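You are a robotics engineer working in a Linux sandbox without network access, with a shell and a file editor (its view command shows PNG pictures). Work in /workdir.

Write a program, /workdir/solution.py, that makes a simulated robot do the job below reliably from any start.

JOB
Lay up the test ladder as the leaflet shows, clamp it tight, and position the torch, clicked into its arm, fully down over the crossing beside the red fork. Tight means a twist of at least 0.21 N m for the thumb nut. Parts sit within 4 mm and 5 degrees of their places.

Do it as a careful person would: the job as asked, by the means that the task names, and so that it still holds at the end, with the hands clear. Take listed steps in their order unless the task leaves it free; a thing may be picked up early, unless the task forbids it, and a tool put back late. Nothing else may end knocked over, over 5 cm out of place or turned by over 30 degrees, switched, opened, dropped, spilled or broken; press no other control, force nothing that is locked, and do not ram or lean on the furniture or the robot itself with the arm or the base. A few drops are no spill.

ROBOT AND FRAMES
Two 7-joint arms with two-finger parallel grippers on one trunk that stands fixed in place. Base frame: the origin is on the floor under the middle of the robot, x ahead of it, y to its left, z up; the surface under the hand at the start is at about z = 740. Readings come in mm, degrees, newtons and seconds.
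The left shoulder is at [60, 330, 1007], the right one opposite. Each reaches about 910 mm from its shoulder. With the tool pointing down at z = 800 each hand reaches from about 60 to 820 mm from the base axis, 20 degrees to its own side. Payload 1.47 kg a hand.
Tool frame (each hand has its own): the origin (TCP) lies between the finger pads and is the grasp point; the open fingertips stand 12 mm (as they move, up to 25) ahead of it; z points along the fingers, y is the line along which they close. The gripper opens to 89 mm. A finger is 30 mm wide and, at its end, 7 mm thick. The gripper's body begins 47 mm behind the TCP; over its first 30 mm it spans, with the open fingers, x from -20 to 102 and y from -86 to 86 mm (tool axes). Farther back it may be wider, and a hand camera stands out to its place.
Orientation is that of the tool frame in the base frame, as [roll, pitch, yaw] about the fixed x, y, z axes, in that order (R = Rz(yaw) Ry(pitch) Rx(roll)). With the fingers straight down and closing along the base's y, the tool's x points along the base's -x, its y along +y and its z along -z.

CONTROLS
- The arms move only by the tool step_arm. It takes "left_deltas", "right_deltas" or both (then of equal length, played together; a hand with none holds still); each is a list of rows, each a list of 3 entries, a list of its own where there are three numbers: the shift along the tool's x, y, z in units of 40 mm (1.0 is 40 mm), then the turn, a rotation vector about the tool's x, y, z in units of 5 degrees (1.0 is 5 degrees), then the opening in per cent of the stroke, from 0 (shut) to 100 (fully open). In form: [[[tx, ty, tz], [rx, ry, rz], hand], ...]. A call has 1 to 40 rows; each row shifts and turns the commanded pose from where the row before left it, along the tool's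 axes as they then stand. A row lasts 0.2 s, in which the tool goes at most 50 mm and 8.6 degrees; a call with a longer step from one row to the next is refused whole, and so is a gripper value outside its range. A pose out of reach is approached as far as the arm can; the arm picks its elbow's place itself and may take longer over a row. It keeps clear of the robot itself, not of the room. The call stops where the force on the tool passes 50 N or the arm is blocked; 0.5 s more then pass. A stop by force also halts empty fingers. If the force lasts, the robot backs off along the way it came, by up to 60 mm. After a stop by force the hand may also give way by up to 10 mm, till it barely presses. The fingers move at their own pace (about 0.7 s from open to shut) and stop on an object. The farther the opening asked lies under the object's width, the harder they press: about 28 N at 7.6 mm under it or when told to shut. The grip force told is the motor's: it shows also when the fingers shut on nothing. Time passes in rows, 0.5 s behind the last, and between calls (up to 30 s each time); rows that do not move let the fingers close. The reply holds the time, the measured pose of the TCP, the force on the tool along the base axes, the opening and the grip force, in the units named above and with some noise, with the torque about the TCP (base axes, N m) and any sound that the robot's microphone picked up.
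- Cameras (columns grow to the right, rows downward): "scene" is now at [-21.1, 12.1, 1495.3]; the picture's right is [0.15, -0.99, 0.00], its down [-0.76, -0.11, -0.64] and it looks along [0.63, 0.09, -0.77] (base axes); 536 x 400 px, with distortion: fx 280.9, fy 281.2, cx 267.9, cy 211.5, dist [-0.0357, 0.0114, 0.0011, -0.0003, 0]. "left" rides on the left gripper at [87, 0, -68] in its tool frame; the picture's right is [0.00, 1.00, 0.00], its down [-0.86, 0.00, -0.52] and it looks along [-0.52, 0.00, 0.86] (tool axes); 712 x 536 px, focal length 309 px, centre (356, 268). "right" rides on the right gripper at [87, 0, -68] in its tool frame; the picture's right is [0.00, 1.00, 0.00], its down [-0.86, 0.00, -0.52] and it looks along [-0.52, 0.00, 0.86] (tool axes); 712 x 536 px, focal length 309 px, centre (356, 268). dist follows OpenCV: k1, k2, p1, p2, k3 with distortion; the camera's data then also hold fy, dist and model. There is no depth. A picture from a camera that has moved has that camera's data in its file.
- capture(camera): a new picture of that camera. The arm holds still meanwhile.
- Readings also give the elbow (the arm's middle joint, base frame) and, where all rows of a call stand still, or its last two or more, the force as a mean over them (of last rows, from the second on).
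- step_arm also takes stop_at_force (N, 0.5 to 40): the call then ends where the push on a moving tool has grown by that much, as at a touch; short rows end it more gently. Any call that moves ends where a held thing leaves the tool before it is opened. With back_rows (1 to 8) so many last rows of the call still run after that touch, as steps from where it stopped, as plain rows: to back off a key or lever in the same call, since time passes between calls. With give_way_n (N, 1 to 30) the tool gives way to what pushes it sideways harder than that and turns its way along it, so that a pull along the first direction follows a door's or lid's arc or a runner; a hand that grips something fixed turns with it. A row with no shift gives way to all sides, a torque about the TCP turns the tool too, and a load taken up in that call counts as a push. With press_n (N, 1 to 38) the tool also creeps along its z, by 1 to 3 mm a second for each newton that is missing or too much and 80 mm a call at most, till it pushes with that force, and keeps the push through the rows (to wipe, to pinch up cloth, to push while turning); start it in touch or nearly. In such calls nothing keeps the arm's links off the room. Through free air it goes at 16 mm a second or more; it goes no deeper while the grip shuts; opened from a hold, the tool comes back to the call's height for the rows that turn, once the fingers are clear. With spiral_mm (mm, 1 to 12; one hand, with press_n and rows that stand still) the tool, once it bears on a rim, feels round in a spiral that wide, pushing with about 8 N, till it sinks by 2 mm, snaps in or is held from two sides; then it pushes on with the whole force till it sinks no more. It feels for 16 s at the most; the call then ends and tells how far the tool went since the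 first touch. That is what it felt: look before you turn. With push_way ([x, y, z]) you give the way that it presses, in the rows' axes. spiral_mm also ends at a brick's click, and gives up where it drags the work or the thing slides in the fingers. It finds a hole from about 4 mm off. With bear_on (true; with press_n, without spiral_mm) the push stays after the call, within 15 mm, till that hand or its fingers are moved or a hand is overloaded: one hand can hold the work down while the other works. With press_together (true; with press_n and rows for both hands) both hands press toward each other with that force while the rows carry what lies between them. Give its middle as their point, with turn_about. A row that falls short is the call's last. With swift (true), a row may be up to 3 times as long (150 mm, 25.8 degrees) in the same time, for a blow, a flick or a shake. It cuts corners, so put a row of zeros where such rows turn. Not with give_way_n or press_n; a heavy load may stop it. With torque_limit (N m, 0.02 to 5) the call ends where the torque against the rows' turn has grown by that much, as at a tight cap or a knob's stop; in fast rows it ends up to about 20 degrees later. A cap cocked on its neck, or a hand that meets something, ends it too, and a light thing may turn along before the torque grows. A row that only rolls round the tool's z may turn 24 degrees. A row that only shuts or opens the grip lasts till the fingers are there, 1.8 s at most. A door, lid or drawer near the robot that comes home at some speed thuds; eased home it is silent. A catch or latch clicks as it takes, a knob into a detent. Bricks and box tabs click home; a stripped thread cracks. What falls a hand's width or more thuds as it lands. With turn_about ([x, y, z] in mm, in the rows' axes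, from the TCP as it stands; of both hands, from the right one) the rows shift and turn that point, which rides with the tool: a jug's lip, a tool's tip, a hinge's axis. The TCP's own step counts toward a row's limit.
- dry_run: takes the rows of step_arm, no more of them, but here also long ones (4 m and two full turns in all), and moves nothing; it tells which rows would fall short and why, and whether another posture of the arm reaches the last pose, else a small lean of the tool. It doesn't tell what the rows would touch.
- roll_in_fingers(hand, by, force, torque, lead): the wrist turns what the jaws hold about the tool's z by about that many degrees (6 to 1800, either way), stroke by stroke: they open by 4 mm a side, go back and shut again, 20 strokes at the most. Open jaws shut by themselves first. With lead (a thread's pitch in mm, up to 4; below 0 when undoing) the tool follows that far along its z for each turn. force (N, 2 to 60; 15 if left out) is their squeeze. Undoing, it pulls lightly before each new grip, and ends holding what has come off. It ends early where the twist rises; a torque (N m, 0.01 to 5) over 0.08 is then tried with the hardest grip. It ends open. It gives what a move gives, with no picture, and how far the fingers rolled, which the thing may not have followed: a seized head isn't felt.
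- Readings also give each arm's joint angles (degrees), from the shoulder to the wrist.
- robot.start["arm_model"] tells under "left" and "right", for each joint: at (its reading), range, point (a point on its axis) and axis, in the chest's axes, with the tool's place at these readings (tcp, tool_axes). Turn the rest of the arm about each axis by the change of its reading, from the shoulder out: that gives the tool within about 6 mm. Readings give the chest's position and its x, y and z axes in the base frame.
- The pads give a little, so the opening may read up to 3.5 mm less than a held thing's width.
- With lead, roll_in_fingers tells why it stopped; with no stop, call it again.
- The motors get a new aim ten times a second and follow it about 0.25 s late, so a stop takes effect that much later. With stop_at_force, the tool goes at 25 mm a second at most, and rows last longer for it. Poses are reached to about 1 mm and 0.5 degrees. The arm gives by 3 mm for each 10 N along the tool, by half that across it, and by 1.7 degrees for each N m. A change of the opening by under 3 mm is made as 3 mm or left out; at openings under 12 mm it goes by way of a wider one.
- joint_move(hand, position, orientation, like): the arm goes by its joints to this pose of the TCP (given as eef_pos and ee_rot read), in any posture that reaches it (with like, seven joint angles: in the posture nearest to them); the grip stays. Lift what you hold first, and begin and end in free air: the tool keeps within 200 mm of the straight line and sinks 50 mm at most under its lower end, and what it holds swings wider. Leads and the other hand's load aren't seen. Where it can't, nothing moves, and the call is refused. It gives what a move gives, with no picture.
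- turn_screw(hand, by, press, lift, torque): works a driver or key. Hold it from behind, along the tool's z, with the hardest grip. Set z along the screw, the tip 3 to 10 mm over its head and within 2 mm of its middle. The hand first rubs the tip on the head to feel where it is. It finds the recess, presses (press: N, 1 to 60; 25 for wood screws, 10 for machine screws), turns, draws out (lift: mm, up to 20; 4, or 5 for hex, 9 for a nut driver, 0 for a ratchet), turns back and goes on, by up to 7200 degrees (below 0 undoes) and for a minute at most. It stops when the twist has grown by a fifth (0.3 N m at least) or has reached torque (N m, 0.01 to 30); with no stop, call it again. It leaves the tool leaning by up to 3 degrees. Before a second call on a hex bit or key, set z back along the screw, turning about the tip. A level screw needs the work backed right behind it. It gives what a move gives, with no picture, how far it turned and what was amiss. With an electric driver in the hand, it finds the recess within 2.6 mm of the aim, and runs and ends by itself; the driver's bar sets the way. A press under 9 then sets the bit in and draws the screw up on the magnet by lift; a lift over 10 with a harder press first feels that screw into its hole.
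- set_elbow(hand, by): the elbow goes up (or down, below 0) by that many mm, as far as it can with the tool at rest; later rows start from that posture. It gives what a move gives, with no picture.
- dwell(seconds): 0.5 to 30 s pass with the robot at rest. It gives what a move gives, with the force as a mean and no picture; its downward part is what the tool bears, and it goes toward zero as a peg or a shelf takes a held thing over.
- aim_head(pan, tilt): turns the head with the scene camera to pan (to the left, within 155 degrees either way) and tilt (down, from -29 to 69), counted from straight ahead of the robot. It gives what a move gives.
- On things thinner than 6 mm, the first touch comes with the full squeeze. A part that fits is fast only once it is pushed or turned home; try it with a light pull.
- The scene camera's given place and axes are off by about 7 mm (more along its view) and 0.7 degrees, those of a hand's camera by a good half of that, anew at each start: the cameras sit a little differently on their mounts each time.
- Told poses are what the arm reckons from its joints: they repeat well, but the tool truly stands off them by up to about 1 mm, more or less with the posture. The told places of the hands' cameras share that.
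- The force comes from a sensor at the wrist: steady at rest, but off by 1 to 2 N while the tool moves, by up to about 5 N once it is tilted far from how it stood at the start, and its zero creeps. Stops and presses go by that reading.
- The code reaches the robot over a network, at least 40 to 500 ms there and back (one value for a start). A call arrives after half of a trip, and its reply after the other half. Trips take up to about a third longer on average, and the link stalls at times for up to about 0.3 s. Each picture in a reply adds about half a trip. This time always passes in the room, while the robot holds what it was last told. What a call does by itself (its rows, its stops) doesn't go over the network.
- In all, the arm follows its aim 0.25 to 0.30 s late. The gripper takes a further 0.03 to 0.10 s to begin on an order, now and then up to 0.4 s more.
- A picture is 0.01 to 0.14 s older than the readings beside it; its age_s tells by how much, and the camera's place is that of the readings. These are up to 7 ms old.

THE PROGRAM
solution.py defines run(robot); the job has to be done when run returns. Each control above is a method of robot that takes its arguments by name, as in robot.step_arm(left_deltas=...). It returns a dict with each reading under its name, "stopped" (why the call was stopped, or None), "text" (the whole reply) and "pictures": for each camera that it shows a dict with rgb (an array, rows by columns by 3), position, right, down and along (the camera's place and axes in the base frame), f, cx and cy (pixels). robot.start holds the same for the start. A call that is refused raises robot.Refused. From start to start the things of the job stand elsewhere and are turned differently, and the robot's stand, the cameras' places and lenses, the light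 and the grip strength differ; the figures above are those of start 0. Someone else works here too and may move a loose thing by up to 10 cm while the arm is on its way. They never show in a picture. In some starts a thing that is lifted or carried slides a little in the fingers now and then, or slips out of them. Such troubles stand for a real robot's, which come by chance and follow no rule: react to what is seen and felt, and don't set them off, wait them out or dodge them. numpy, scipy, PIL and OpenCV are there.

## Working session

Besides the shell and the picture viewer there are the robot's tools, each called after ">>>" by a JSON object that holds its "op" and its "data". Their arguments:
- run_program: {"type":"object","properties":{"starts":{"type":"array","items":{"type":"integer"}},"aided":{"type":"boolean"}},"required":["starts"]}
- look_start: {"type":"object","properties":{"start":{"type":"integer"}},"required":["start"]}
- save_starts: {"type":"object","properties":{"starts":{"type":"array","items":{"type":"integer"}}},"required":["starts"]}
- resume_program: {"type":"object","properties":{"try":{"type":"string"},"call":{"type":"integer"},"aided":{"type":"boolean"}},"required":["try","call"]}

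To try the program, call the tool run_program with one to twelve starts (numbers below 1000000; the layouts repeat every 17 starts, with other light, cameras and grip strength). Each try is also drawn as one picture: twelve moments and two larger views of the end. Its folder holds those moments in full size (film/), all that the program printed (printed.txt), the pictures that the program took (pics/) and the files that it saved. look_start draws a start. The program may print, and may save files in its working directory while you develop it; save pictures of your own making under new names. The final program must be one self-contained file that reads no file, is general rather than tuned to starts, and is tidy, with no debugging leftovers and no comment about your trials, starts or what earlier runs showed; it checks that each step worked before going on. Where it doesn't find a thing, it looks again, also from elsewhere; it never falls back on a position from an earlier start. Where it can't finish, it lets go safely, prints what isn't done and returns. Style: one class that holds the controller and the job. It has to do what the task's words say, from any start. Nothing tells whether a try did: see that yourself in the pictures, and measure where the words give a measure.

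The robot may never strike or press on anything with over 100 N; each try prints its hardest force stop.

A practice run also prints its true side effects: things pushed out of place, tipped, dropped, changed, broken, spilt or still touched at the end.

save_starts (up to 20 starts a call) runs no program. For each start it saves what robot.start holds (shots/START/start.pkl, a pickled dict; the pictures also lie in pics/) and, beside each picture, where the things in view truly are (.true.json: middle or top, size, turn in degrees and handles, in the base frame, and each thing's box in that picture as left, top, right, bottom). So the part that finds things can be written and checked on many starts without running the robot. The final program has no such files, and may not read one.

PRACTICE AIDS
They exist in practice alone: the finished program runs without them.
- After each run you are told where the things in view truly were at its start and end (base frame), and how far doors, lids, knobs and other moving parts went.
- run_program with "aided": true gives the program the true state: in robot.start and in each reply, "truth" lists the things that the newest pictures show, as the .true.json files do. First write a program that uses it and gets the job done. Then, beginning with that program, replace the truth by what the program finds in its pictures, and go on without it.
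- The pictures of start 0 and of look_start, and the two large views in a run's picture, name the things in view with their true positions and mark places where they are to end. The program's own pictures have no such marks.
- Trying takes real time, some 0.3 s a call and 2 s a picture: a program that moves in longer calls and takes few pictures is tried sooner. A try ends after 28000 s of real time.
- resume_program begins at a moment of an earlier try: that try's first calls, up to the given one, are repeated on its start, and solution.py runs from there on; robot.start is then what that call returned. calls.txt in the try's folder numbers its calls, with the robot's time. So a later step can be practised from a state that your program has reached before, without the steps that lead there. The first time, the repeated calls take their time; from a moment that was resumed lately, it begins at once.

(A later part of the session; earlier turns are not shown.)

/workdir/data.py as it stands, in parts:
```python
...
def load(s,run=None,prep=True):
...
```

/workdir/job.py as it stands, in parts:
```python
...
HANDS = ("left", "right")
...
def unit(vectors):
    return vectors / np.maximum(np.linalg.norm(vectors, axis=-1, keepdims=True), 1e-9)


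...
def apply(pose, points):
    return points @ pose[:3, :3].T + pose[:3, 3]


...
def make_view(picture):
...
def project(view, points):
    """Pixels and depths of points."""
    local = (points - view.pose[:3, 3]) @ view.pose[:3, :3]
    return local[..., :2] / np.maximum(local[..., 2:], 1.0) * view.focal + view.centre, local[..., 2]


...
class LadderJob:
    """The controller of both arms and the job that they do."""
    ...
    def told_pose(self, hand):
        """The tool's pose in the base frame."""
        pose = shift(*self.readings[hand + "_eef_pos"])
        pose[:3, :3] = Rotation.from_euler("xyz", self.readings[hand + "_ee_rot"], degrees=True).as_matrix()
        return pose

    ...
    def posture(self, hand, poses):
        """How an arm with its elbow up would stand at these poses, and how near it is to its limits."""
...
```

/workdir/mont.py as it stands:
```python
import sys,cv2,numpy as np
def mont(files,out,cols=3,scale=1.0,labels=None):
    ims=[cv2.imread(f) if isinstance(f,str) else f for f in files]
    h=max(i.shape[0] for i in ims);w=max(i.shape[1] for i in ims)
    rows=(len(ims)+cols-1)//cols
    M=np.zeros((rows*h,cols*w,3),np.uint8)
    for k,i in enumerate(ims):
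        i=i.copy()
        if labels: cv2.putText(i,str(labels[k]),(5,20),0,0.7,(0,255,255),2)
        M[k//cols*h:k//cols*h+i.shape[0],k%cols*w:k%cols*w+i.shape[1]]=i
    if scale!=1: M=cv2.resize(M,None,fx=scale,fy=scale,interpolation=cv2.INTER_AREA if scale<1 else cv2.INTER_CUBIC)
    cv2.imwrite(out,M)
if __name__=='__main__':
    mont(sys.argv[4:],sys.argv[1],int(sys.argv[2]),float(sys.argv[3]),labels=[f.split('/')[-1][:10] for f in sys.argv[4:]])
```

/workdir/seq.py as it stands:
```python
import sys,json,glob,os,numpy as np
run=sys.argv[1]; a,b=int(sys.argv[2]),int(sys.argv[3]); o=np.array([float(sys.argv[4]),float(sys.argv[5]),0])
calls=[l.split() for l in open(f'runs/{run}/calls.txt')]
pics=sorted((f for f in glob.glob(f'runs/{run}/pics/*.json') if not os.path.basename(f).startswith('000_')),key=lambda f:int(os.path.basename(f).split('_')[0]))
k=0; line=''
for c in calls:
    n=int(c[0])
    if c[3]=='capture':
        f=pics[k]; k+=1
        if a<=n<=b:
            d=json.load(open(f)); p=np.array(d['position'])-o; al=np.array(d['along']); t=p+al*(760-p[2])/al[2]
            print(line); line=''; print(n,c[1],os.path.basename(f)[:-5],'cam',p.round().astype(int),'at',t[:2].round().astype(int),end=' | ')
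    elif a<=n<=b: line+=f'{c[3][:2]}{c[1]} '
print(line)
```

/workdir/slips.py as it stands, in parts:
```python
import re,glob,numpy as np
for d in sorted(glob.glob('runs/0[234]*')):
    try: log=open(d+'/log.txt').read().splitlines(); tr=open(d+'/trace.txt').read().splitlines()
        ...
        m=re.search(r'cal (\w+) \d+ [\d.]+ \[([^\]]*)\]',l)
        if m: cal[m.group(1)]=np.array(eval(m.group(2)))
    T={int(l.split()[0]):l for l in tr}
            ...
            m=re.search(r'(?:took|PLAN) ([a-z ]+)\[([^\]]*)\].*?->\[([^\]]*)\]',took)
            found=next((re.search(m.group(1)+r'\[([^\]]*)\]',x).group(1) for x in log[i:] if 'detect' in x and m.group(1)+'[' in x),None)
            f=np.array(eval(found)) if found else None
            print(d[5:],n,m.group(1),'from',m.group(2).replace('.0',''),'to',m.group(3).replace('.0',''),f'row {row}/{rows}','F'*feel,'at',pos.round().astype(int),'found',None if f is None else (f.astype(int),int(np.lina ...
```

View /tmp/m211.png

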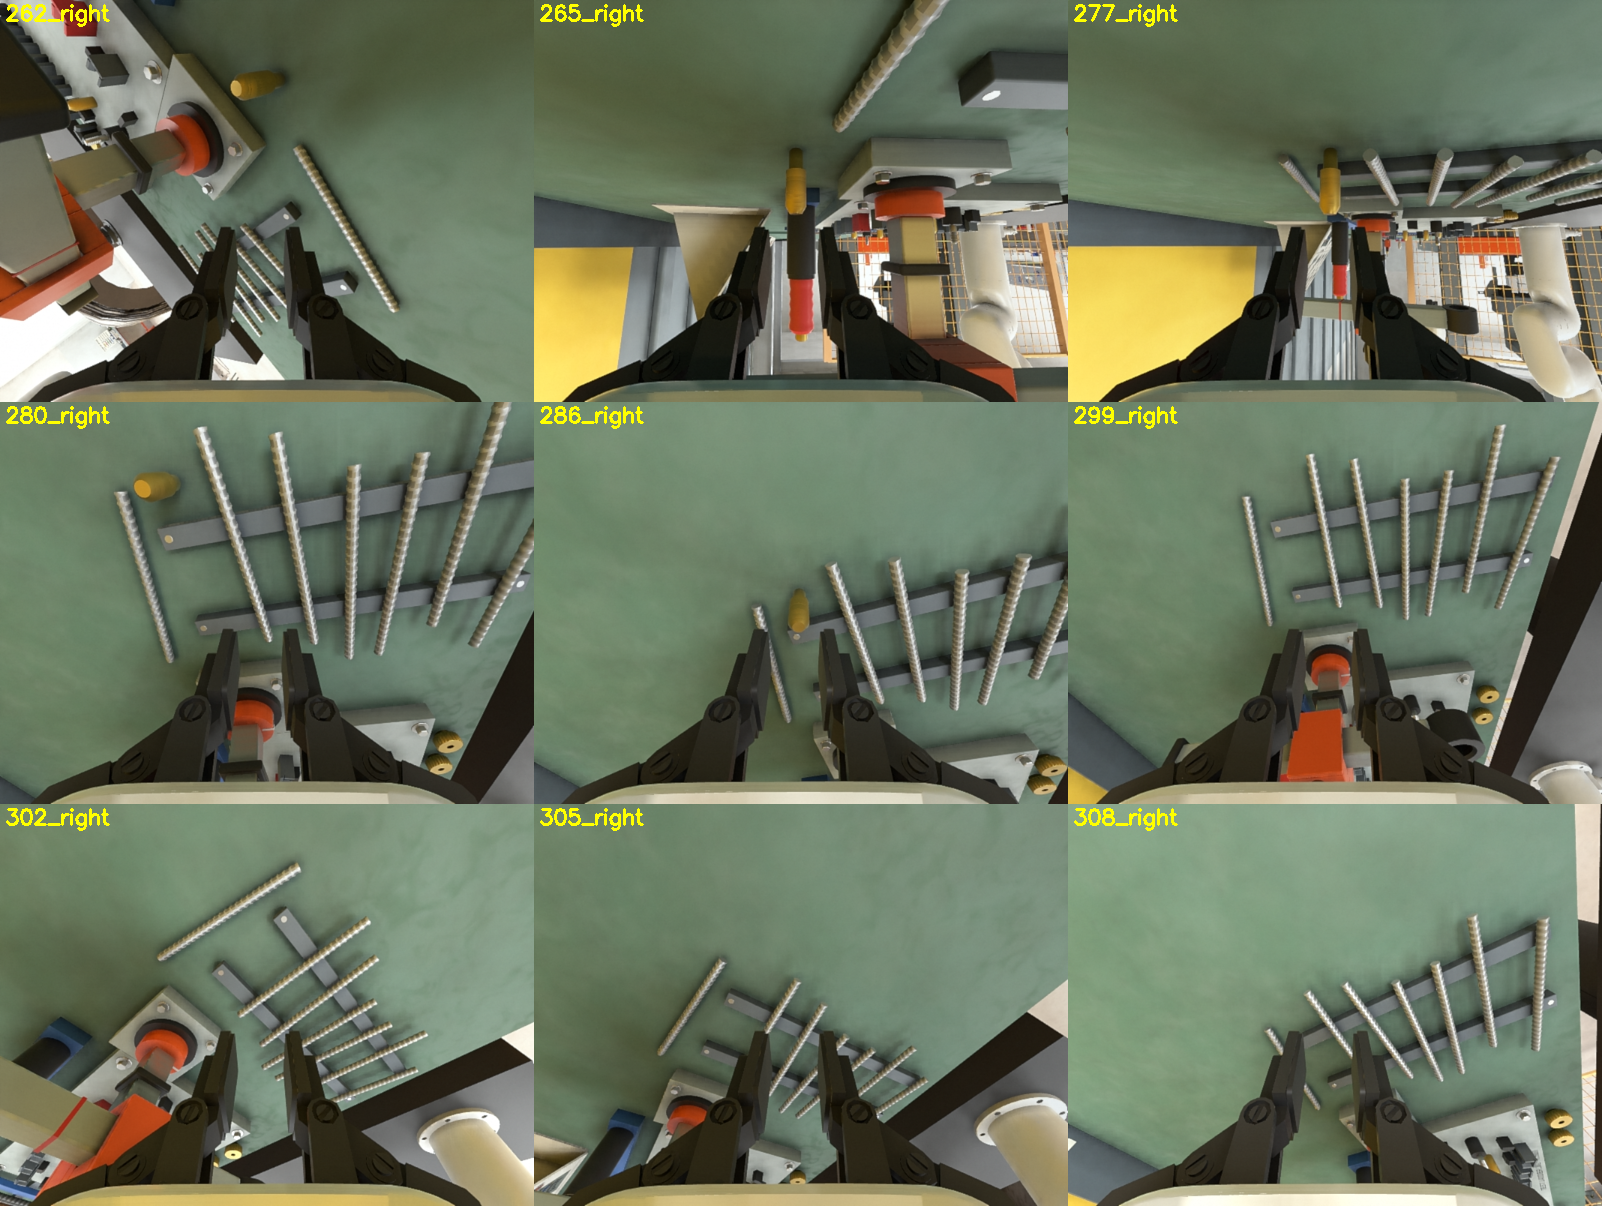

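```bash
cd /workdir; python3 - <<'E'
s=open('slips.py').read()
s=s.replace("np.array(eval(m.group(2)))","np.array([float(x) for x in m.group(2).replace(',',' ').split()])")
s=s.replace("            took=[","            if not any('PLAN' in x for x in log[:i]): continue\n            took=[")
s=s.replace("            found=next","            if not m: print(d,n,took[:100]); continue\n            found=next")
s=s.replace("np.array(eval(found))","np.array([float(x) for x in found.replace(',',' ').split()])")
s=s.replace("runs/0[234]*","runs/0[1234]*")
open('slips.py','w').write(s)
E
python3 slips.py 2>&1 | cut -c1-200; grep -c . runs/043_start2*/printed.txt
```

```text
023_start2 165 pin from 195, -64, 763 to -58, -101, 767 row 17/23  at [-79 -59 870] found (array([-11, -27, 767]), 75) 
023_start2 223 pin from 110, -31, 756 to -0, -115, 767 row 5/14  at [ 86 -42 872] found (array([ 93, -33, 767]), 11) 
023_start2 543 long bar from -23, 465, 749 to 29, 0, 767 row 9/19  at [ 55 278 858] found None 
024_start0 271 long bar from 3, 447, 747 to 29, 0, 767 row 15/22  at [ 58 146 881] found (array([ 32, 270, 771]), 126) 
024_start12 102 nut from 16, 14, 769 to -172, 20, 748 row 5/10  at [-81  22 836] found (array([  9,  29, 768]), 90) 
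024_start12 952 rung from -28, 132, 779 to -35, 129, 778 row 1/4  at [  6 146 830] found (array([-35, 129, 779]), 44) 
024_start12 1075 rung from -35, 129, 779 to -92, 320, 744 row 8/16  at [-38 265 851] found (array([-25, 188, 767]), 77) 
024_start12 1183 rung from 37, 320, 744 to -18, -44, 778 row 3/3 F at [ 35 321 774] found (array([ 36, 319, 744]), 2) 
025_start5 651 torch from 141, -150, 837 to 19, -96, 903 row 2/2  at [464  34 932] found None 
027_start5 600 torch from 139, -149, 837 to 20, -96, 903 row 16/22 F at [586 -21 957] found (array([ 142, -149,  838]), 462) 
028_start14 472 strap from -4, 276, 757 to -16, 0, 787 row 6/20  at [ -3  51 877] found (array([-23,  -1, 795]), 55) 
028_start16 209 long bar from 12, 445, 749 to 29, 0, 767 row 10/18  at [ 60 200 884] found (array([ 68, 398, 756]), 198) 
028_start3 78 nut from -22, -36, 769 to 116, -440, 748 row 5/25  at [-24 -35 967] found (array([ 20,  11, 769]), 63) 
028_start3 271 long bar from -4, 400, 759 to 29, 0, 767 row 10/18  at [  9 206 857] found (array([ 26, 304, 755]), 98) 
028_start3 369 long bar from 28, 305, 759 to 164, -440, 747 row 6/40  at [-10 171 906] found (array([ 26, 231, 769]), 69) 
028_start3 412 short bar from -64, 455, 747 to -61, 0, 767 row 5/19  at [-84 423 888] found (array([-140,  463,  747]), 68) 
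028_start3 439 short bar from -65, 478, 748 to -61, 0, 767 row 3/20  at [-106  457  869] found (array([-127,  471,  747]), 24) 
028_start8 145 pin from 106, -13, 763 to -58, 101, 767 row 9/11  at [-60 103 845] found (array([-51, 103, 767]), 8) 
028_start8 400 rung from -154, -423, 756 to -16, 0, 778 row 4/28  at [-148 -402  927] found (array([-164, -409,  756]), 18) 
030_start3 295 short bar from -64, 455, 747 to -28, -560, 747 row 3/3 F at [ 405 1025  778] found (array([-81, 457, 749]), 747) 
030_start3 328 short bar from -65, 460, 747 to -28, -560, 747 row 30/40  at [ 538  213 1036] found (array([  -8, -178,  785]), 671) thud
032_start17 165 pin from 98, -141, 763 to -0, -115, 767 row 9/9  at [ -10 -118  813] found (array([-66, -42, 765]), 94) 
032_start17 532 rung from 190, -284, 744 to -25, -87, 778 row 5/5 F at [-82 -71 809] found (array([-24, -95, 786]), 62) 
032_start20 346 short bar from -158, 457, 747 to -61, 0, 767 row 3/3 F at [-160  446  780] found (array([-110,  472,  749]), 55) 
032_start26 194 pin from 147, -246, 763 to -0, -115, 767 row 22/34  at [ -57 -118 1064] found (array([-27, -92, 765]), 40) thud
032_start26 217 pin from -27, -92, 765 to -0, -115, 767 row 6/6 F at [-12 -82 810] found (array([-27, -89, 766]), 16) 
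032_start26 552 strap from -4, 282, 757 to -16, 0, 787 row 6/18  at [ -6  77 848] found (array([ 20,  -7, 792]), 88) 
032_start26 645 nut from 165, -458, 749 to -46, -163, 808 row 4/20  at [ 109 -456  895] found (array([ 146, -458,  751]), 37) 
032_start27 512 nut from -48, 164, 811 to -46, 163, 808 row 4/5 F at [-41 165 840] found (array([-47, 163, 808]), 6) 
032_start29 477 strap from -5, 282, 757 to -16, 0, 787 row 6/18  at [  0  65 846] found (array([ 14, -10, 791]), 76) 
032_start29 518 strap from 15, -10, 786 to -16, 0, 787 row 5/5  at [-16   0 838] found (array([-17, -40, 792]), 40) 
032_start33 166 pin from 204, -114, 763 to -58, -101, 767 row 5/23  at [144 -88 893] found (array([ 149, -105,  766]), 17) 
033_start30 349 rung from -118, -431, 756 to -25, -87, 778 row 5/26  at [-116 -426  961] found (array([-121, -425,  756]), 5) 
033_start30 456 nut from 229, -200, 749 to -46, 163, 808 row 6/19  at [ 213 -177  909] found (array([ 205, -109,  749]), 68) thud
033_start30 545 nut from 129, -225, 748 to -46, -163, 808 row 8/16  at [ 106 -145  893] found (array([ 175, -358,  748]), 223) thud
033_start30 611 nut from 175, -357, 748 to -44, -500, 756 row 14/33  at [  95 -429  817] found (array([  -5, -424,  748]), 100) 
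033_start31 186 pin from 206, -179, 763 to -0, -115, 767 row 4/15  at [168 -85 851] found (array([ 231, -127,  755]), 76) 
033_start37 395 rung from 32, -425, 756 to -18, -44, 778 row 10/27  at [  38 -342 1003] found (array([  35, -351,  760]), 9) thud
033_start37 436 rung from -83, -433, 756 to -25, -87, 778 row 1/24  at [ -86 -434  792] found (array([ -84, -433,  756]), 2) 
033_start43 315 rung from 188, -354, 744 to -18, 44, 778 row 3/3 F at [ 195 -369  776] found (array([ 190, -353,  744]), 16) 
033_start50 106 nut from 21, -12, 768 to -76, -500, 748 row 13/22  at [-107 -273  907] found (array([ -85, -196,  768]), 79) thud
034_start31 402 rung from 197, -318, 744 to -18, 44, 778 row 5/40  at [ 773 -180  926] found (array([ 221, -380,  744]), 587) 
034_start31 622 nut from -159, -236, 758 to -46, -163, 808 row 6/20  at [408  11 871] found (array([-165, -239,  751]), 624) thud
037_start105 196 pin from 156, -223, 763 to -58, -101, 767 row 20/22  at [ 165 -222  824] found (array([ 174, -232,  766]), 13) thud
037_start105 1907 rung from -25, -85, 781 to -25, -87, 778 row 1/4  at [-24 -85 821] found (array([-24, -86, 781]), 1) 
037_start115 144 pin from 196, -157, 763 to -58, -101, 767 row 11/15  at [ -53 -102  909] found (array([ -9, -92, 768]), 45) thud
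037_start116 504 nut from -138, -504, 753 to -46, -163, 808 row 11/24  at [-125 -391  872] found (array([-177, -404,  749]), 53) 
037_start122 631 long bar from -113, 370, 759 to 29, 0, 767 row 12/18  at [-89 323 874] found (array([-66, 264, 773]), 63) 
037_start125 230 pin from 111, -170, 760 to -0, -115, 767 row 3/3 F at [ 102 -173  796] found (array([ 110, -169,  758]), 9) 
037_start125 295 pin from 108, -167, 761 to -0, -115, 767 row 1/6 F at [ -18 -135  804] found (array([-14, -72, 767]), 62) 
037_start135 101 nut from 21, -13, 768 to -76, -500, 748 row 4/22  at [-74 -11 881] found (array([-12,  79, 774]), 109) 
037_start135 165 pin from 224, 108, 763 to -58, 101, 767 row 4/18  at [213 110 873] found (array([199, 100, 748]), 17) 
037_start135 235 pin from 199, 99, 747 to 68, -480, 747 row 6/30  at [196  96 961] found (array([217,  97, 746]), 20) thud
037_start135 256 pin from 217, 97, 747 to -60, -540, 747 row 17/33  at [ 166 -288  965] found (array([ 298, -250,  757]), 137) thud
041_start143 213 pin from 220, -122, 763 to -58, 101, 767 row 14/17  at [-60 100 886] found (array([-50,  90, 766]), 14) 
041_start143 446 rung from 33, -427, 756 to -18, -44, 778 row 9/26  at [  37 -352 1002] found (array([  27, -369,  756]), 19) thud
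041_start150 235 short bar from -55, 313, 759 to -61, 0, 767 row 8/9 F at [-64  -1 798] found (array([-59,   0, 766]), 5) 
041_start156 462 nut from -91, 320, 749 to -46, 163, 808 row 4/10  at [-91 317 874] found (array([-92, 319, 749]), 1) 
runs/043_start200/printed.txt:1
runs/043_start201/printed.txt:1
runs/043_start202/printed.txt:4
runs/043_start203/printed.txt:4
runs/043_start204/printed.txt:3
runs/043_start205/printed.txt:1
runs/043_start206/printed.txt:1
runs/043_start207/printed.txt:6
runs/043_start208/printed.txt:2
runs/043_start209/printed.txt:4
runs/043_start210/printed.txt:3
runs/043_start211/printed.txt:7
```

```bash
cd /workdir; python3 seq.py 043_start203 85 645 444 330 | sed -e 's/  */ /g' -e 's/cam //' -e 's/_left/L/;s/_right/R/' | sed -E 's/(st|dr|se|ro|jo)([0-9]+)\.[0-9]/\1/g' | cut -c1-150
```

```text
st se dr st 
89 161.4 108L [ 14 -101 893] at [31 51] | dr st 
92 165.9 112L [106 -28 904] at [ 21 -11] | dr st st st st dr st se st st st 
104 188.0 126L [ -1 -544 883] at [ -66 -506] | dr st se 
108 192.3 130L [ -23 -443 882] at [-164 -443] | dr st 
111 198.8 134L [-151 90 890] at [-208 -119] | dr st 
114 203.4 137L [-16 4 858] at [-158 -9] | dr st st st st dr st st st st 
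125 221.8 150L [120 168 864] at [-17 109] | dr st 
128 226.1 153L [-42 196 902] at [12 56] | dr st 
131 229.4 156L [131 138 893] at [182 8] | dr st 
134 232.0 159L [243 219 883] at [223 107] | dr st st st st dr st st st st 
145 250.9 172L [ 44 146 887] at [-65 99] | dr st 
148 255.7 175L [-84 189 899] at [-32 47] | dr st 
151 259.8 178L [128 -46 886] at [ 360 -186] | dr st 
154 264.8 182L [216 -2 882] at [ 203 -116] | dr st st st st dr st st st st 
165 285.1 194L [ 53 -108 884] at [ -64 -100] | dr st 
168 290.0 197L [-35 -19 905] at [ -53 -155] | dr st 
171 293.3 200L [118 20 891] at [ 168 -111] | dr st 
174 295.7 204L [198 75 900] at [210 -8] | dr st st st st dr st st st st 
185 316.0 216L [ 87 -112 903] at [ 1 -114] | dr st 
188 320.4 219L [ 8 -21 898] at [ -11 -178] | dr st 
191 327.0 222L [ 48 317 944] at [-23 505] | dr st se 
195 332.5 227L [112 472 879] at [ 35 454] | dr st st st st dr st st st st 
206 353.2 239L [ 8 98 904] at [29 11] | dr st 
209 357.1 242L [ 42 6 1003] at [-95 -45] | dr st se 
213 363.8 246L [ 15 225 947] at [ -4 336] | dr st se 
217 369.7 251L [ 82 358 893] at [ 0 340] | dr st st st st dr st st st st 
228 391.0 263L [-42 -87 901] at [-62 -1] | dr st 
231 394.9 266L [-172 -97 933] at [-61 3] | dr st se 
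235 402.6 270L [-197 -335 907] at [ -27 -334] | dr st se 
239 408.2 274L [-115 -438 872] at [ -87 -343] | dr st se st st st dr st st st st 
251 432.1 287L [ 80 154 888] at [-52 127] | dr st 
254 436.3 291L [ -6 27 933] at [-73 202] | dr st 
257 447.0 294L [ -97 -361 917] at [ 43 -360] | dr st 
260 452.9 297L [ -15 -485 882] at [ -2 -384] | dr st st st st dr st st st st st 
272 481.9 310L [133 99 889] at [-4 95] | dr st 
275 486.7 314L [ -8 -11 938] at [-27 95] | dr st 
278 493.6 317L [ 50 -418 889] at [ 289 -273] | dr st 
281 497.9 320L [ 143 -464 881] at [ 140 -391] | dr st st st st dr st st st st 
292 522.3 332L [108 56 915] at [14 47] | dr st 
295 526.6 335L [ -2 -54 937] at [-20 50] | dr st 
298 534.1 338L [ -82 -413 909] at [ 90 -414] | dr st 
301 538.4 341L [ 17 -499 890] at [ 27 -422] | dr st st st st dr st st st st 
312 560.8 353L [ 70 1 912] at [-21 0] | dr st 
315 565.1 356L [ -7 109 931] at [-31 -85] | dr st st 
319 577.3 361L [-222 -403 916] at [-129 -403] | dr st 
322 581.8 364L [-129 -489 889] at [-124 -411] | dr st st st st dr st se st st st 
334 604.1 376L [ 67 -51 911] at [-24 -43] | dr st se 
338 609.7 381L [ -2 54 938] at [-20 -52] | dr st 
341 616.0 384L [ -80 -429 939] at [-123 -429] | dr st 
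344 620.7 387L [ -38 -516 892] at [ -36 -437] | dr st st st st dr st st st st st 
356 644.1 400L [ 61 -104 913] at [-29 -86] | dr st 
359 648.7 403L [ -8 11 938] at [-26 -95] | dr st st 
363 662.1 407L [-309 -436 896] at [-151 -436] | dr st 
366 666.6 410L [-198 -562 882] at [-198 -488] | dr st st st st dr st st st st 
377 688.7 422L [ 44 -183 888] at [ -77 -111] | dr st 
380 693.1 425L [ -7 -26 932] at [ -74 -205] | dr st 
383 696.0 428L [ -29 109 1003] at [-102 -19] | dr st 
386 699.0 431L [-57 216 968] at [-36 90] | dr st 
389 702.5 434L [ -28 -83 1004] at [-100 -209] | dr st 
392 705.0 437L [-15 24 970] at [ -36 -100] | dr st 
395 709.8 440L [ -2 154 960] at [-20 173] | dr st 
398 714.3 444L [ 82 282 894] at [ 2 282] | dr st st st st dr st st st st st st 
411 738.1 457L [-18 -86 925] at [-17 13] | dr st 
414 742.0 460L [-134 -70 982] at [83 43] | dr st 
417 746.6 463L [ -34 80 1004] at [-59 225] | dr st 
420 749.1 466L [-58 -25 970] at [-36 99] | dr st 
423 751.5 469L [ -38 -110 1005] at [-13 33] | dr st 
426 754.0 473L [ -96 -200 971] at [-33 -91] | dr st 
429 761.6 476L [-130 -443 882] at [ 11 -443] | dr st 
432 764.3 479L [-154 -541 886] at [ -87 -506] | dr st st st st dr st st st st st st 
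445 794.0 493L [ 4 93 944] at [-61 184] | dr st 
448 796.5 496L [-94 110 945] at [-114 219] | st se dr st 
453 805.2 501R [ 14 -327 988] at [ 38 -464] | dr st 
456 809.6 504R [ 106 -398 963] at [ -9 -440] | st se dr st 
461 829.0 509L [ -83 -342 875] at [ 123 -425] | dr st 
464 834.5 512L [-102 -428 818] at [ 18 -345] | dr st st st st dr st st st st 
475 859.2 524L [ 6 -486 922] at [ -16 -489] | dr st 
478 862.8 527L [ -82 -437 886] at [-100 -580] | st dr st 
482 875.4 531R [ -98 -434 880] at [ 6 -527] | dr st 
485 880.0 534R [ 69 -406 841] at [ -25 -490] | dr st st st st dr st st st 
495 895.6 545R [ 75 -409 837] at [ -22 -490] | dr st 
498 900.0 548R [ -83 -425 880] at [ -6 -537] | dr st 
501 902.1 551R [ -83 -425 880] at [ -6 -537] | dr st 
504 906.3 554R [ 72 -410 842] at [ -22 -491] | dr st st st st dr st st st 
514 921.8 564R [ 73 -411 840] at [ -21 -490] | dr st 
517 926.0 567R [ -82 -424 880] at [ -4 -537] | st se dr st 
522 938.6 573L [-100 -446 880] at [ 31 -414] | dr st se 
526 943.2 577L [ -32 -501 910] at [ -26 -496] | dr st st dr st 
532 952.8 583L [ -81 -438 891] at [ 70 -437] | dr st 
535 956.7 586L [ -22 -490 913] at [ -28 -496] | dr st st st st dr st se st st st 
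547 979.1 598L [-168 -261 804] at [-837 -804] | dr st 
550 988.4 602L [ -94 -110 945] at [-115 -221] | dr st st st ro ro ro st st 
560 1161.3 614L [ 37 149 936] at [-64 166] | dr st 
563 1166.0 617L [-55 74 923] at [-34 260] | st se dr st st st ro ro ro st st 
575 1342.8 632R [ 2 -90 939] at [ -59 -181] | dr st 
578 1346.3 635R [ 31 -192 932] at [-139 -150] | st dr st 
582 1357.3 639L [ -46 -313 1135] at [ -8 -92] | dr st 
585 1359.8 642L [-104 -403 1098] at [ -3 -226] | dr st st st st st st st dr st 
596 1385.8 653L [ 20 -111 1119] at [-16 105] | dr st 
599 1388.2 656L [ -3 -214 1086] at [ 31 -21] | dr st st st st st st st dr st 
610 1409.8 668L [ 20 -81 1120] at [ -16 -296] | dr st 
613 1412.4 671L [ -4 22 1086] at [ 33 -171] | dr st 
616 1419.9 674L [ 73 -174 1011] at [ 46 -24] | dr st 
619 1427.4 677L [ 127 -65 1008] at [ 150 -212] | dr st st st st dr st st st st st st st st st st st 
637 1469.1 695L [ -4 -6 1015] at [ 26 -159] | dr st 
640 1472.0 698L [ -53 -96 1034] at [ -23 -259] | st se 
```

```bash
cd /workdir; sed -n 445,552p runs/043_start203/calls.txt | awk '{printf "%s:%s:%s ",$1,$2,substr($4,1,4)}'; ls runs/043_start203/film; cd runs/043_start203/pics; python3 /workdir/mont.py /tmp/m203.png 4 0.56 476_left.png 479_left.png 501_right.png 512_left.png 524_left.png 534_right.png 545_right.png 564_right.png 577_left.png 586_left.png 598_left.png 602_left.png
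```

```text
445:794.0:capt 446:794.5:dry_ 447:796.2:step 448:796.5:capt 449:800.6:step 450:801.7:set_ 451:802.0:dry_ 452:805.0:step 453:805.2:capt 454:805.7:dry_ 455:809.4:step 456:809.6:capt 457:818.3:step 458:819.6:set_ 459:819.9:dry_ 460:828.8:step 461:829.0:capt 462:829.6:dry_ 463:834.2:step 464:834.5:capt 465:835.4:dry_ 466:843.0:step 467:846.2:step 468:847.6:step 469:849.4:step 470:849.7:dry_ 471:852.3:step 472:854.4:step 473:855.8:step 474:859.0:step 475:859.2:capt 476:859.7:dry_ 477:862.5:step 478:862.8:capt 479:871.4:step 480:871.7:dry_ 481:875.1:step 482:875.4:capt 483:875.8:dry_ 484:879.8:step 485:880.0:capt 486:880.8:dry_ 487:881.9:step 488:885.1:step 489:886.9:step 490:888.7:step 491:889.2:dry_ 492:890.8:step 493:892.2:step 494:895.4:step 495:895.6:capt 496:896.1:dry_ 497:899.7:step 498:900.0:capt 499:900.7:dry_ 500:901.9:step 501:902.1:capt 502:902.6:dry_ 503:906.0:step 504:906.3:capt 505:907.0:dry_ 506:908.2:step 507:911.3:step 508:912.9:step 509:914.7:step 510:915.0:dry_ 511:916.9:step 512:918.3:step 513:921.5:step 514:921.8:capt 515:922.3:dry_ 516:925.6:step 517:926.0:capt 518:929.4:step 519:930.7:set_ 520:931.0:dry_ 521:938.4:step 522:938.6:capt 523:939.1:dry_ 524:941.7:step 525:943.0:set_ 526:943.2:capt 527:944.1:dry_ 528:945.5:step 529:948.5:step 530:949.4:dry_ 531:952.5:step 532:952.8:capt 533:953.2:dry_ 534:956.4:step 535:956.7:capt 536:957.4:dry_ 537:958.7:step 538:962.0:step 539:963.4:step 540:965.1:step 541:965.5:dry_ 542:971.3:step 543:972.4:set_ 544:974.3:step 545:975.6:step 546:978.8:step 547:979.1:capt 548:979.6:dry_ 549:988.2:step 550:988.4:capt 551:989.3:dry_ 552:993.8:step 00_0s.png
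01_47s.png
02_86s.png
03_166s.png
04_234s.png
05_331s.png
06_460s.png
07_641s.png
08_843s.png
09_1060s.png
10_1244s.png
11_1479s.png
```

View /tmp/m203.png

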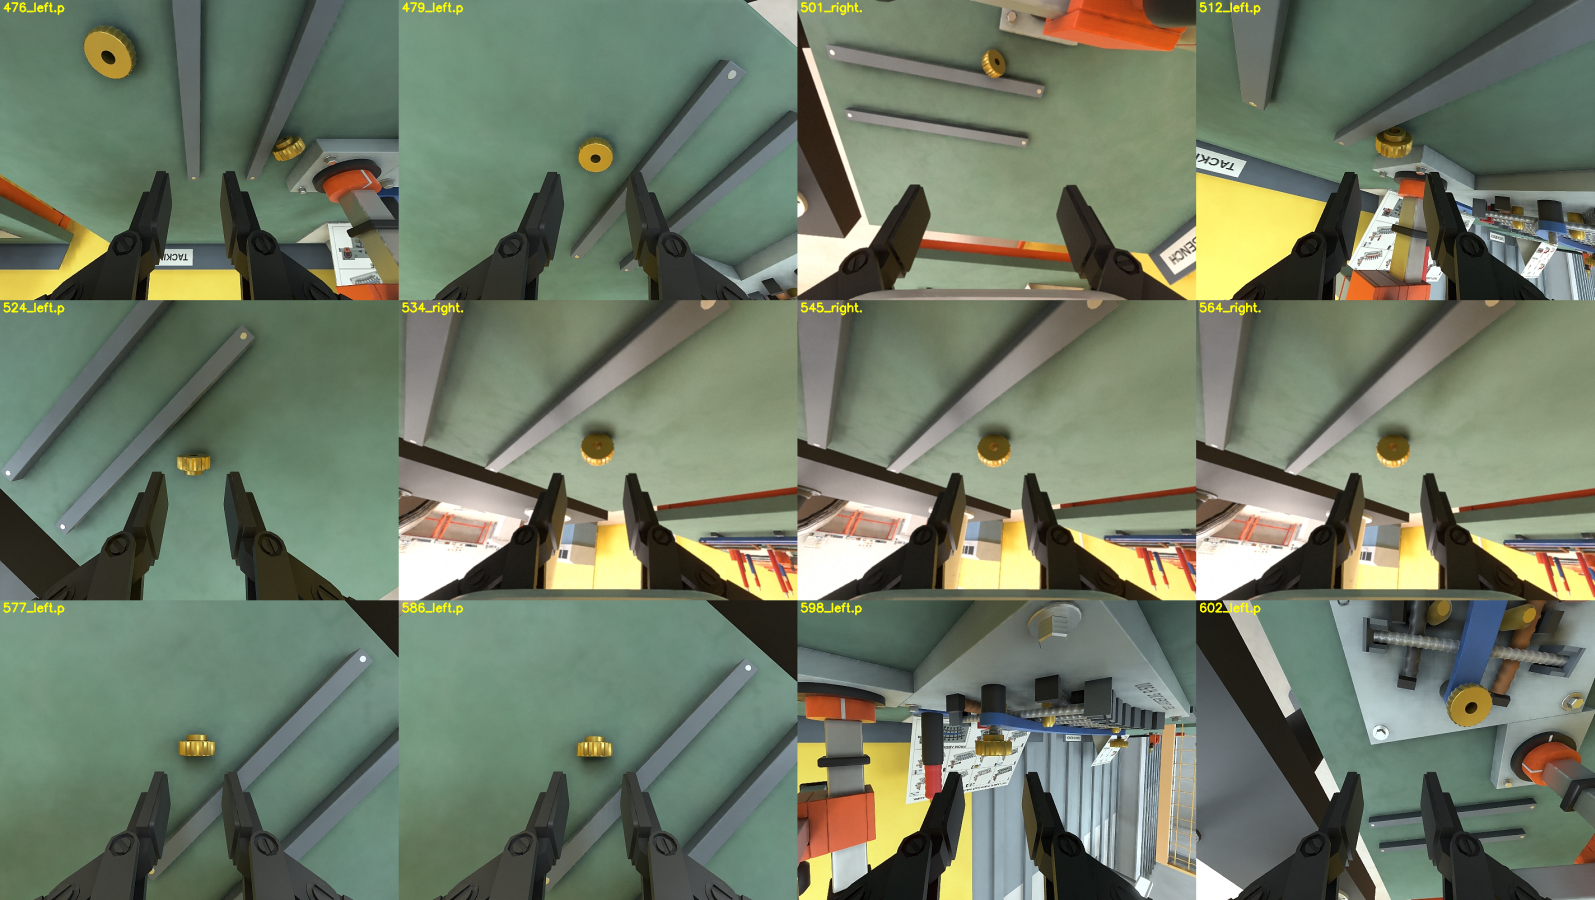

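```bash
cd /workdir; grep -h "blocked" runs/*/printed.txt runs/*/log.txt | cut -c1-170 | sort | uniq -c | sort -rn | head; grep -l blocked runs/*/printed.txt; python3 - <<'E'
import pickle,numpy as np,cv2
import job
from job import *
ims=[]
for s in (0,1,2,4,5,7):
    st=pickle.load(open(f'shots/{s}/start.pkl','rb'))
    J=LadderJob(Record(start=st))
    v=make_view(st['pictures']['scene']); im=cv2.resize(v.rgb[...,::-1].copy(),None,fx=1.4,fy=1.4,interpolation=cv2.INTER_CUBIC)
    for h in HANDS:
        m=st['arm_model'][h]; c=np.array(st['chest position']); A=np.array(st['chest axes'])
        P=c+np.array(m['point'])@A; ax=np.array(m['axis'])@A
        pose=J.told_pose(h); arm=J.posture(h,pose)
        w=P[5]; f=ax[4]*np.sign(ax[4]@(P[5]-P[3])); 
        side=unit(np.cross(f,pose[:3,2]))
        print(s,h,np.round(P[5]),np.round(arm.wrist),np.round(f,2),np.round(arm.forearm,2),np.round(ax[5],2),np.round(side,2))
        w=arm.wrist
        for b in [apply(pose,-220*Z),apply(pose,-255*Z),w,w-70*f,w-140*f]:
            p,d=project(v,b); cv2.circle(im,tuple((p*1.4).astype(int)),int(55*v.focal[0]/d*1.4),(0,0,255),1)
        p,_=project(v,np.array([w,w+100*side])); cv2.arrowedLine(im,tuple((p[0]*1.4).astype(int)),tuple((p[1]*1.4).astype(int)),(255,0,0),1)
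    ims.append(im)
cv2.imwrite('/tmp/w.png',np.vstack([np.hstack(ims[i:i+2]) for i in (0,2,4)]))
E
```

```text
      1 [18 t=34 cpu=8]    step_arm stopped: stopped in row 15 (left hand): the arm was blocked (forearm on something outside); the commanded pose is now the measured one heard: 
      1 Setback: the left hand was stopped: stopped in row 12 (left hand): the arm was blocked (forearm on something outside); the commanded pose is now the measured one
      1 RuntimeError: the left hand was stopped: stopped in row 15 (left hand): the arm was blocked (forearm on something outside); the commanded pose is now the measured one
runs/043_start203/printed.txt
0 left [ 384.  146. 1270.] [ 384.  146. 1270.] [ 0.82 -0.47 -0.31] [ 0.83 -0.47 -0.31] [0.5  0.87 0.  ] [0.5  0.87 0.  ]
0 right [ 338. -289. 1360.] [ 322. -259. 1360.] [0.76 0.65 0.08] [ 0.96  0.26 -0.04] [-0.65  0.76 -0.  ] [-0.65  0.76 -0.  ]
1 left [ 407.  -15. 1269.] [ 404.  -18. 1269.] [ 0.64 -0.73 -0.22] [ 0.68 -0.69 -0.22] [0.75 0.66 0.  ] [0.75 0.66 0.  ]
1 right [ 299. -483. 1343.] [ 294. -489. 1343.] [ 0.76 -0.65 -0.09] [ 0.82 -0.56 -0.09] [0.65 0.76 0.  ] [0.65 0.76 0.  ]
2 left [ 312.  170. 1347.] [ 309.  165. 1348.] [ 0.79 -0.61 -0.09] [ 0.83 -0.55 -0.09] [ 0.61  0.79 -0.  ] [ 0.61  0.79 -0.  ]
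2 right [ 377. -202. 1304.] [ 368. -186. 1304.] [ 0.77  0.62 -0.18] [ 0.88  0.41 -0.22] [-0.63  0.78  0.  ] [-0.63  0.78  0.  ]
4 left [ 363.  203. 1321.] [ 361.  199. 1321.] [ 0.88 -0.44 -0.17] [ 0.9  -0.39 -0.17] [0.45 0.89 0.  ] [0.45 0.89 0.  ]
4 right [ 314. -173. 1345.] [ 308. -165. 1345.] [ 0.75  0.65 -0.09] [ 0.83  0.55 -0.1 ] [-0.65  0.76 -0.  ] [-0.65  0.76 -0.  ]
5 left [ 417.  305. 1256.] [ 396.  265. 1256.] [ 0.7  -0.71 -0.08] [ 0.92 -0.18 -0.35] [0.71 0.7  0.  ] [0.71 0.7  0.  ]
5 right [ 364. -235. 1265.] [ 352. -215. 1265.] [ 0.75  0.61 -0.26] [ 0.88  0.35 -0.32] [-0.63  0.77  0.  ] [-0.63  0.77  0.  ]
7 left [ 383.  186. 1312.] [ 374.  172. 1312.] [ 0.77 -0.62 -0.17] [ 0.88 -0.44 -0.2 ] [0.63 0.78 0.  ] [ 0.63  0.78 -0.  ]
7 right [ 337. -292. 1318.] [ 321. -261. 1318.] [ 0.76  0.65 -0.03] [ 0.96  0.25 -0.15] [-0.65  0.76  0.  ] [-0.65  0.76  0.  ]
```

View /tmp/w.png

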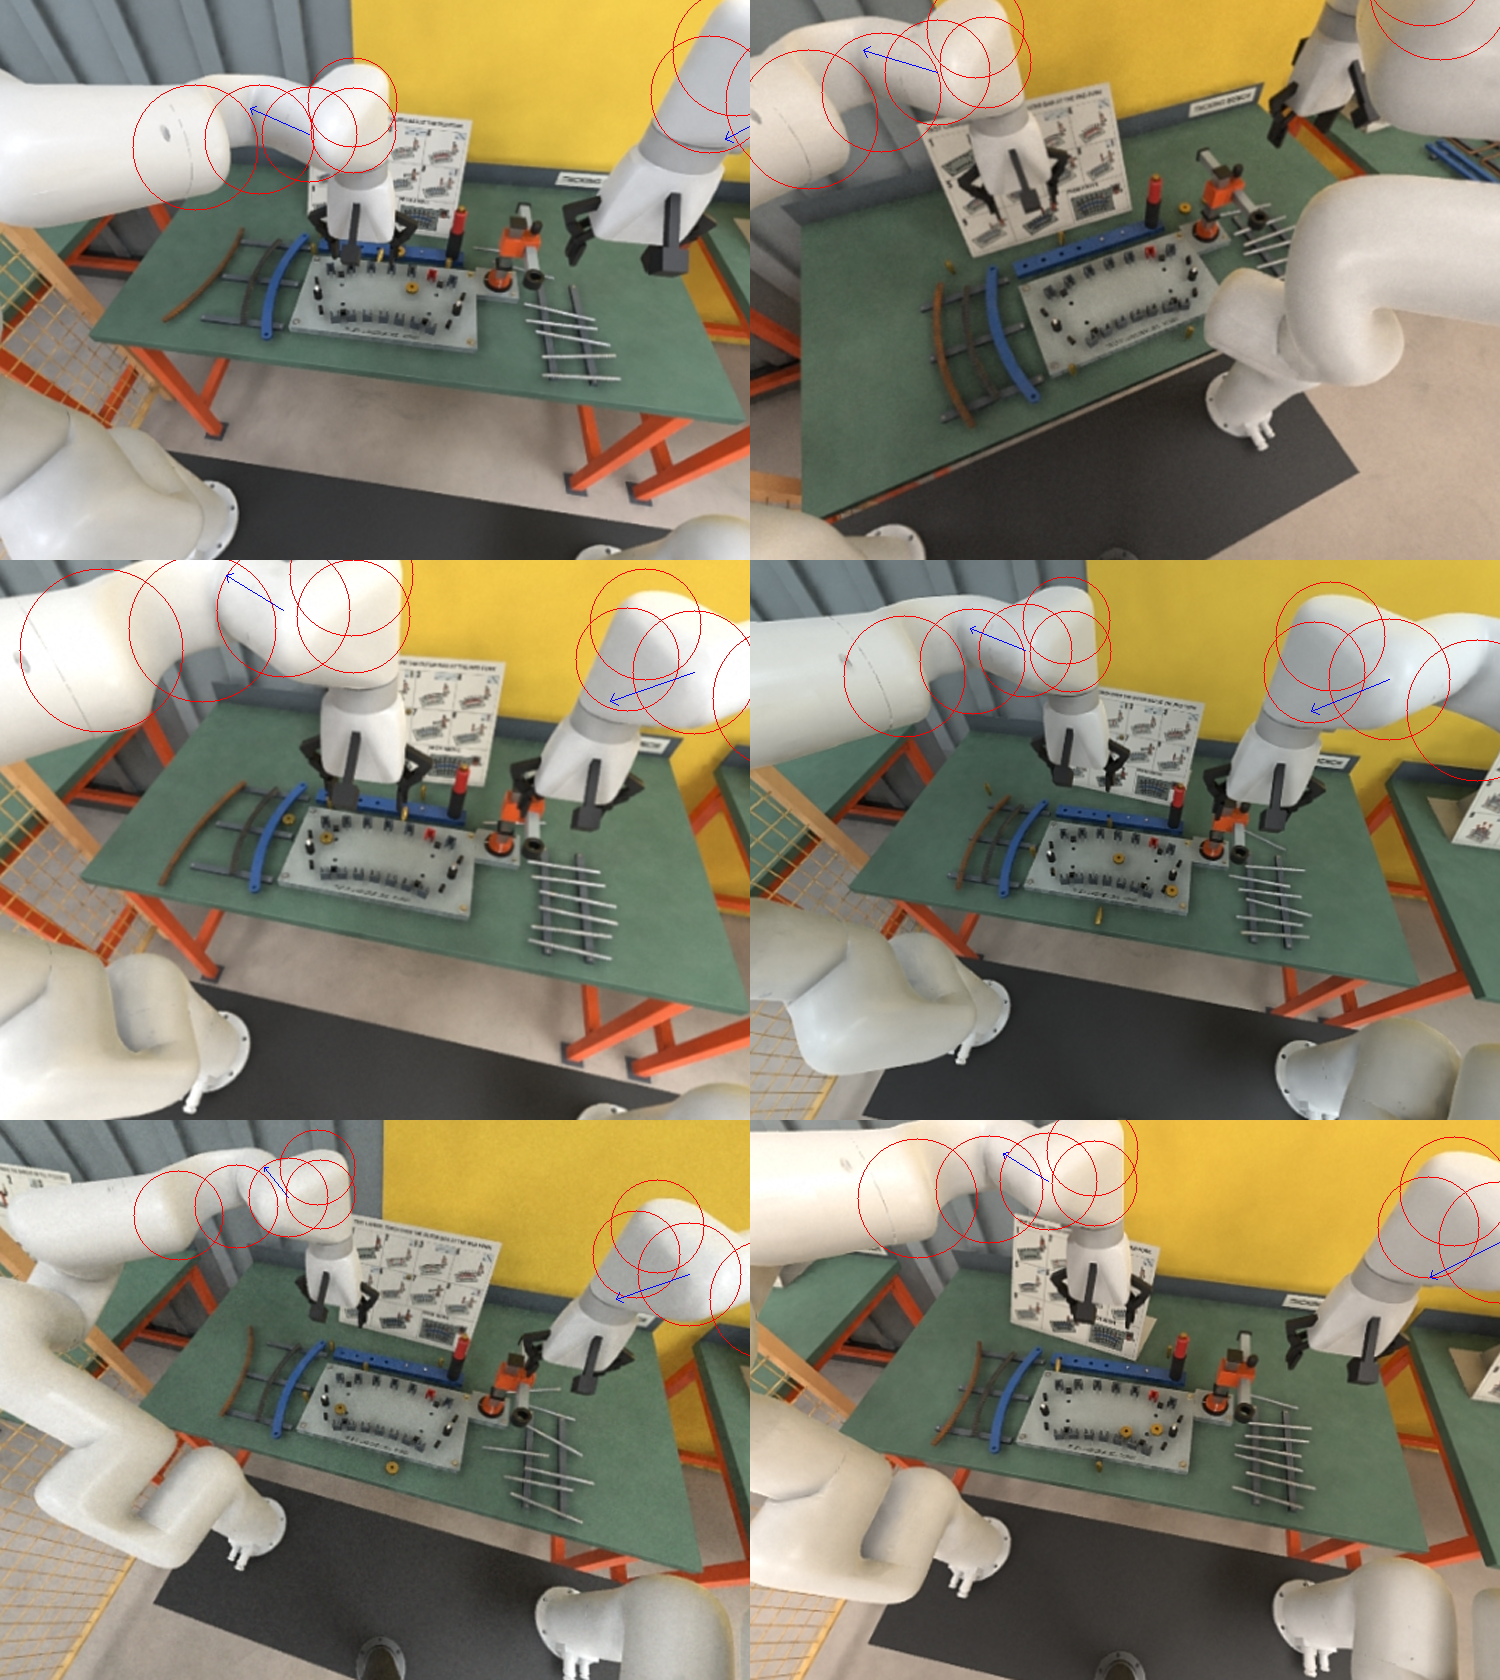

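```bash
cd /workdir; python3 - <<'E'
import pickle,numpy as np,cv2
import job
from job import *
ims=[]
for s in range(17):
    st=pickle.load(open(f'shots/{s}/start.pkl','rb'))
    J=LadderJob(Record(start=st))
    v=make_view(st['pictures']['scene']); im=cv2.resize(v.rgb[...,::-1].copy(),None,fx=1.4,fy=1.4,interpolation=cv2.INTER_CUBIC)
    h='right'
    m=st['arm_model'][h]; c=np.array(st['chest position']); A=np.array(st['chest axes'])
    P=c+np.array(m['point'])@A; ax=np.array(m['axis'])@A
    pose=J.told_pose(h)
    w=P[5]; f=ax[4]*np.sign(ax[4]@(P[5]-P[3])); side=unit(np.cross(f,pose[:3,2]))
    q=project(v,w-100*f)[0]
    if not (0<q[0]<500 and 20<q[1]<400): continue
    for sg,col in ((1,(255,0,0)),(-1,(0,0,255))):
        for b in [w+45*sg*side,w-70*f+45*sg*side]:
            p,d=project(v,b); cv2.circle(im,tuple((p*1.4).astype(int)),int(55*v.focal[0]/d*1.4),col,1)
    ims.append(im)
print(len(ims)); ims=ims[:4]
cv2.imwrite('/tmp/w.png',np.vstack([np.hstack(ims[i:i+2]) for i in range(0,len(ims)-1,2)]))
E
```

```text
1Traceback (most recent call last):
  File "<stdin>", line 21, in <module>
    return _nx.concatenate(arrs, 0, dtype=dtype, casting=casting)
           ~~~~~~~~~~~~~~~^^^^^^^^^^^^^^^^^^^^^^^^^^^^^^^^^^^^^^^
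ValueError: need at least one array to concatenate
```

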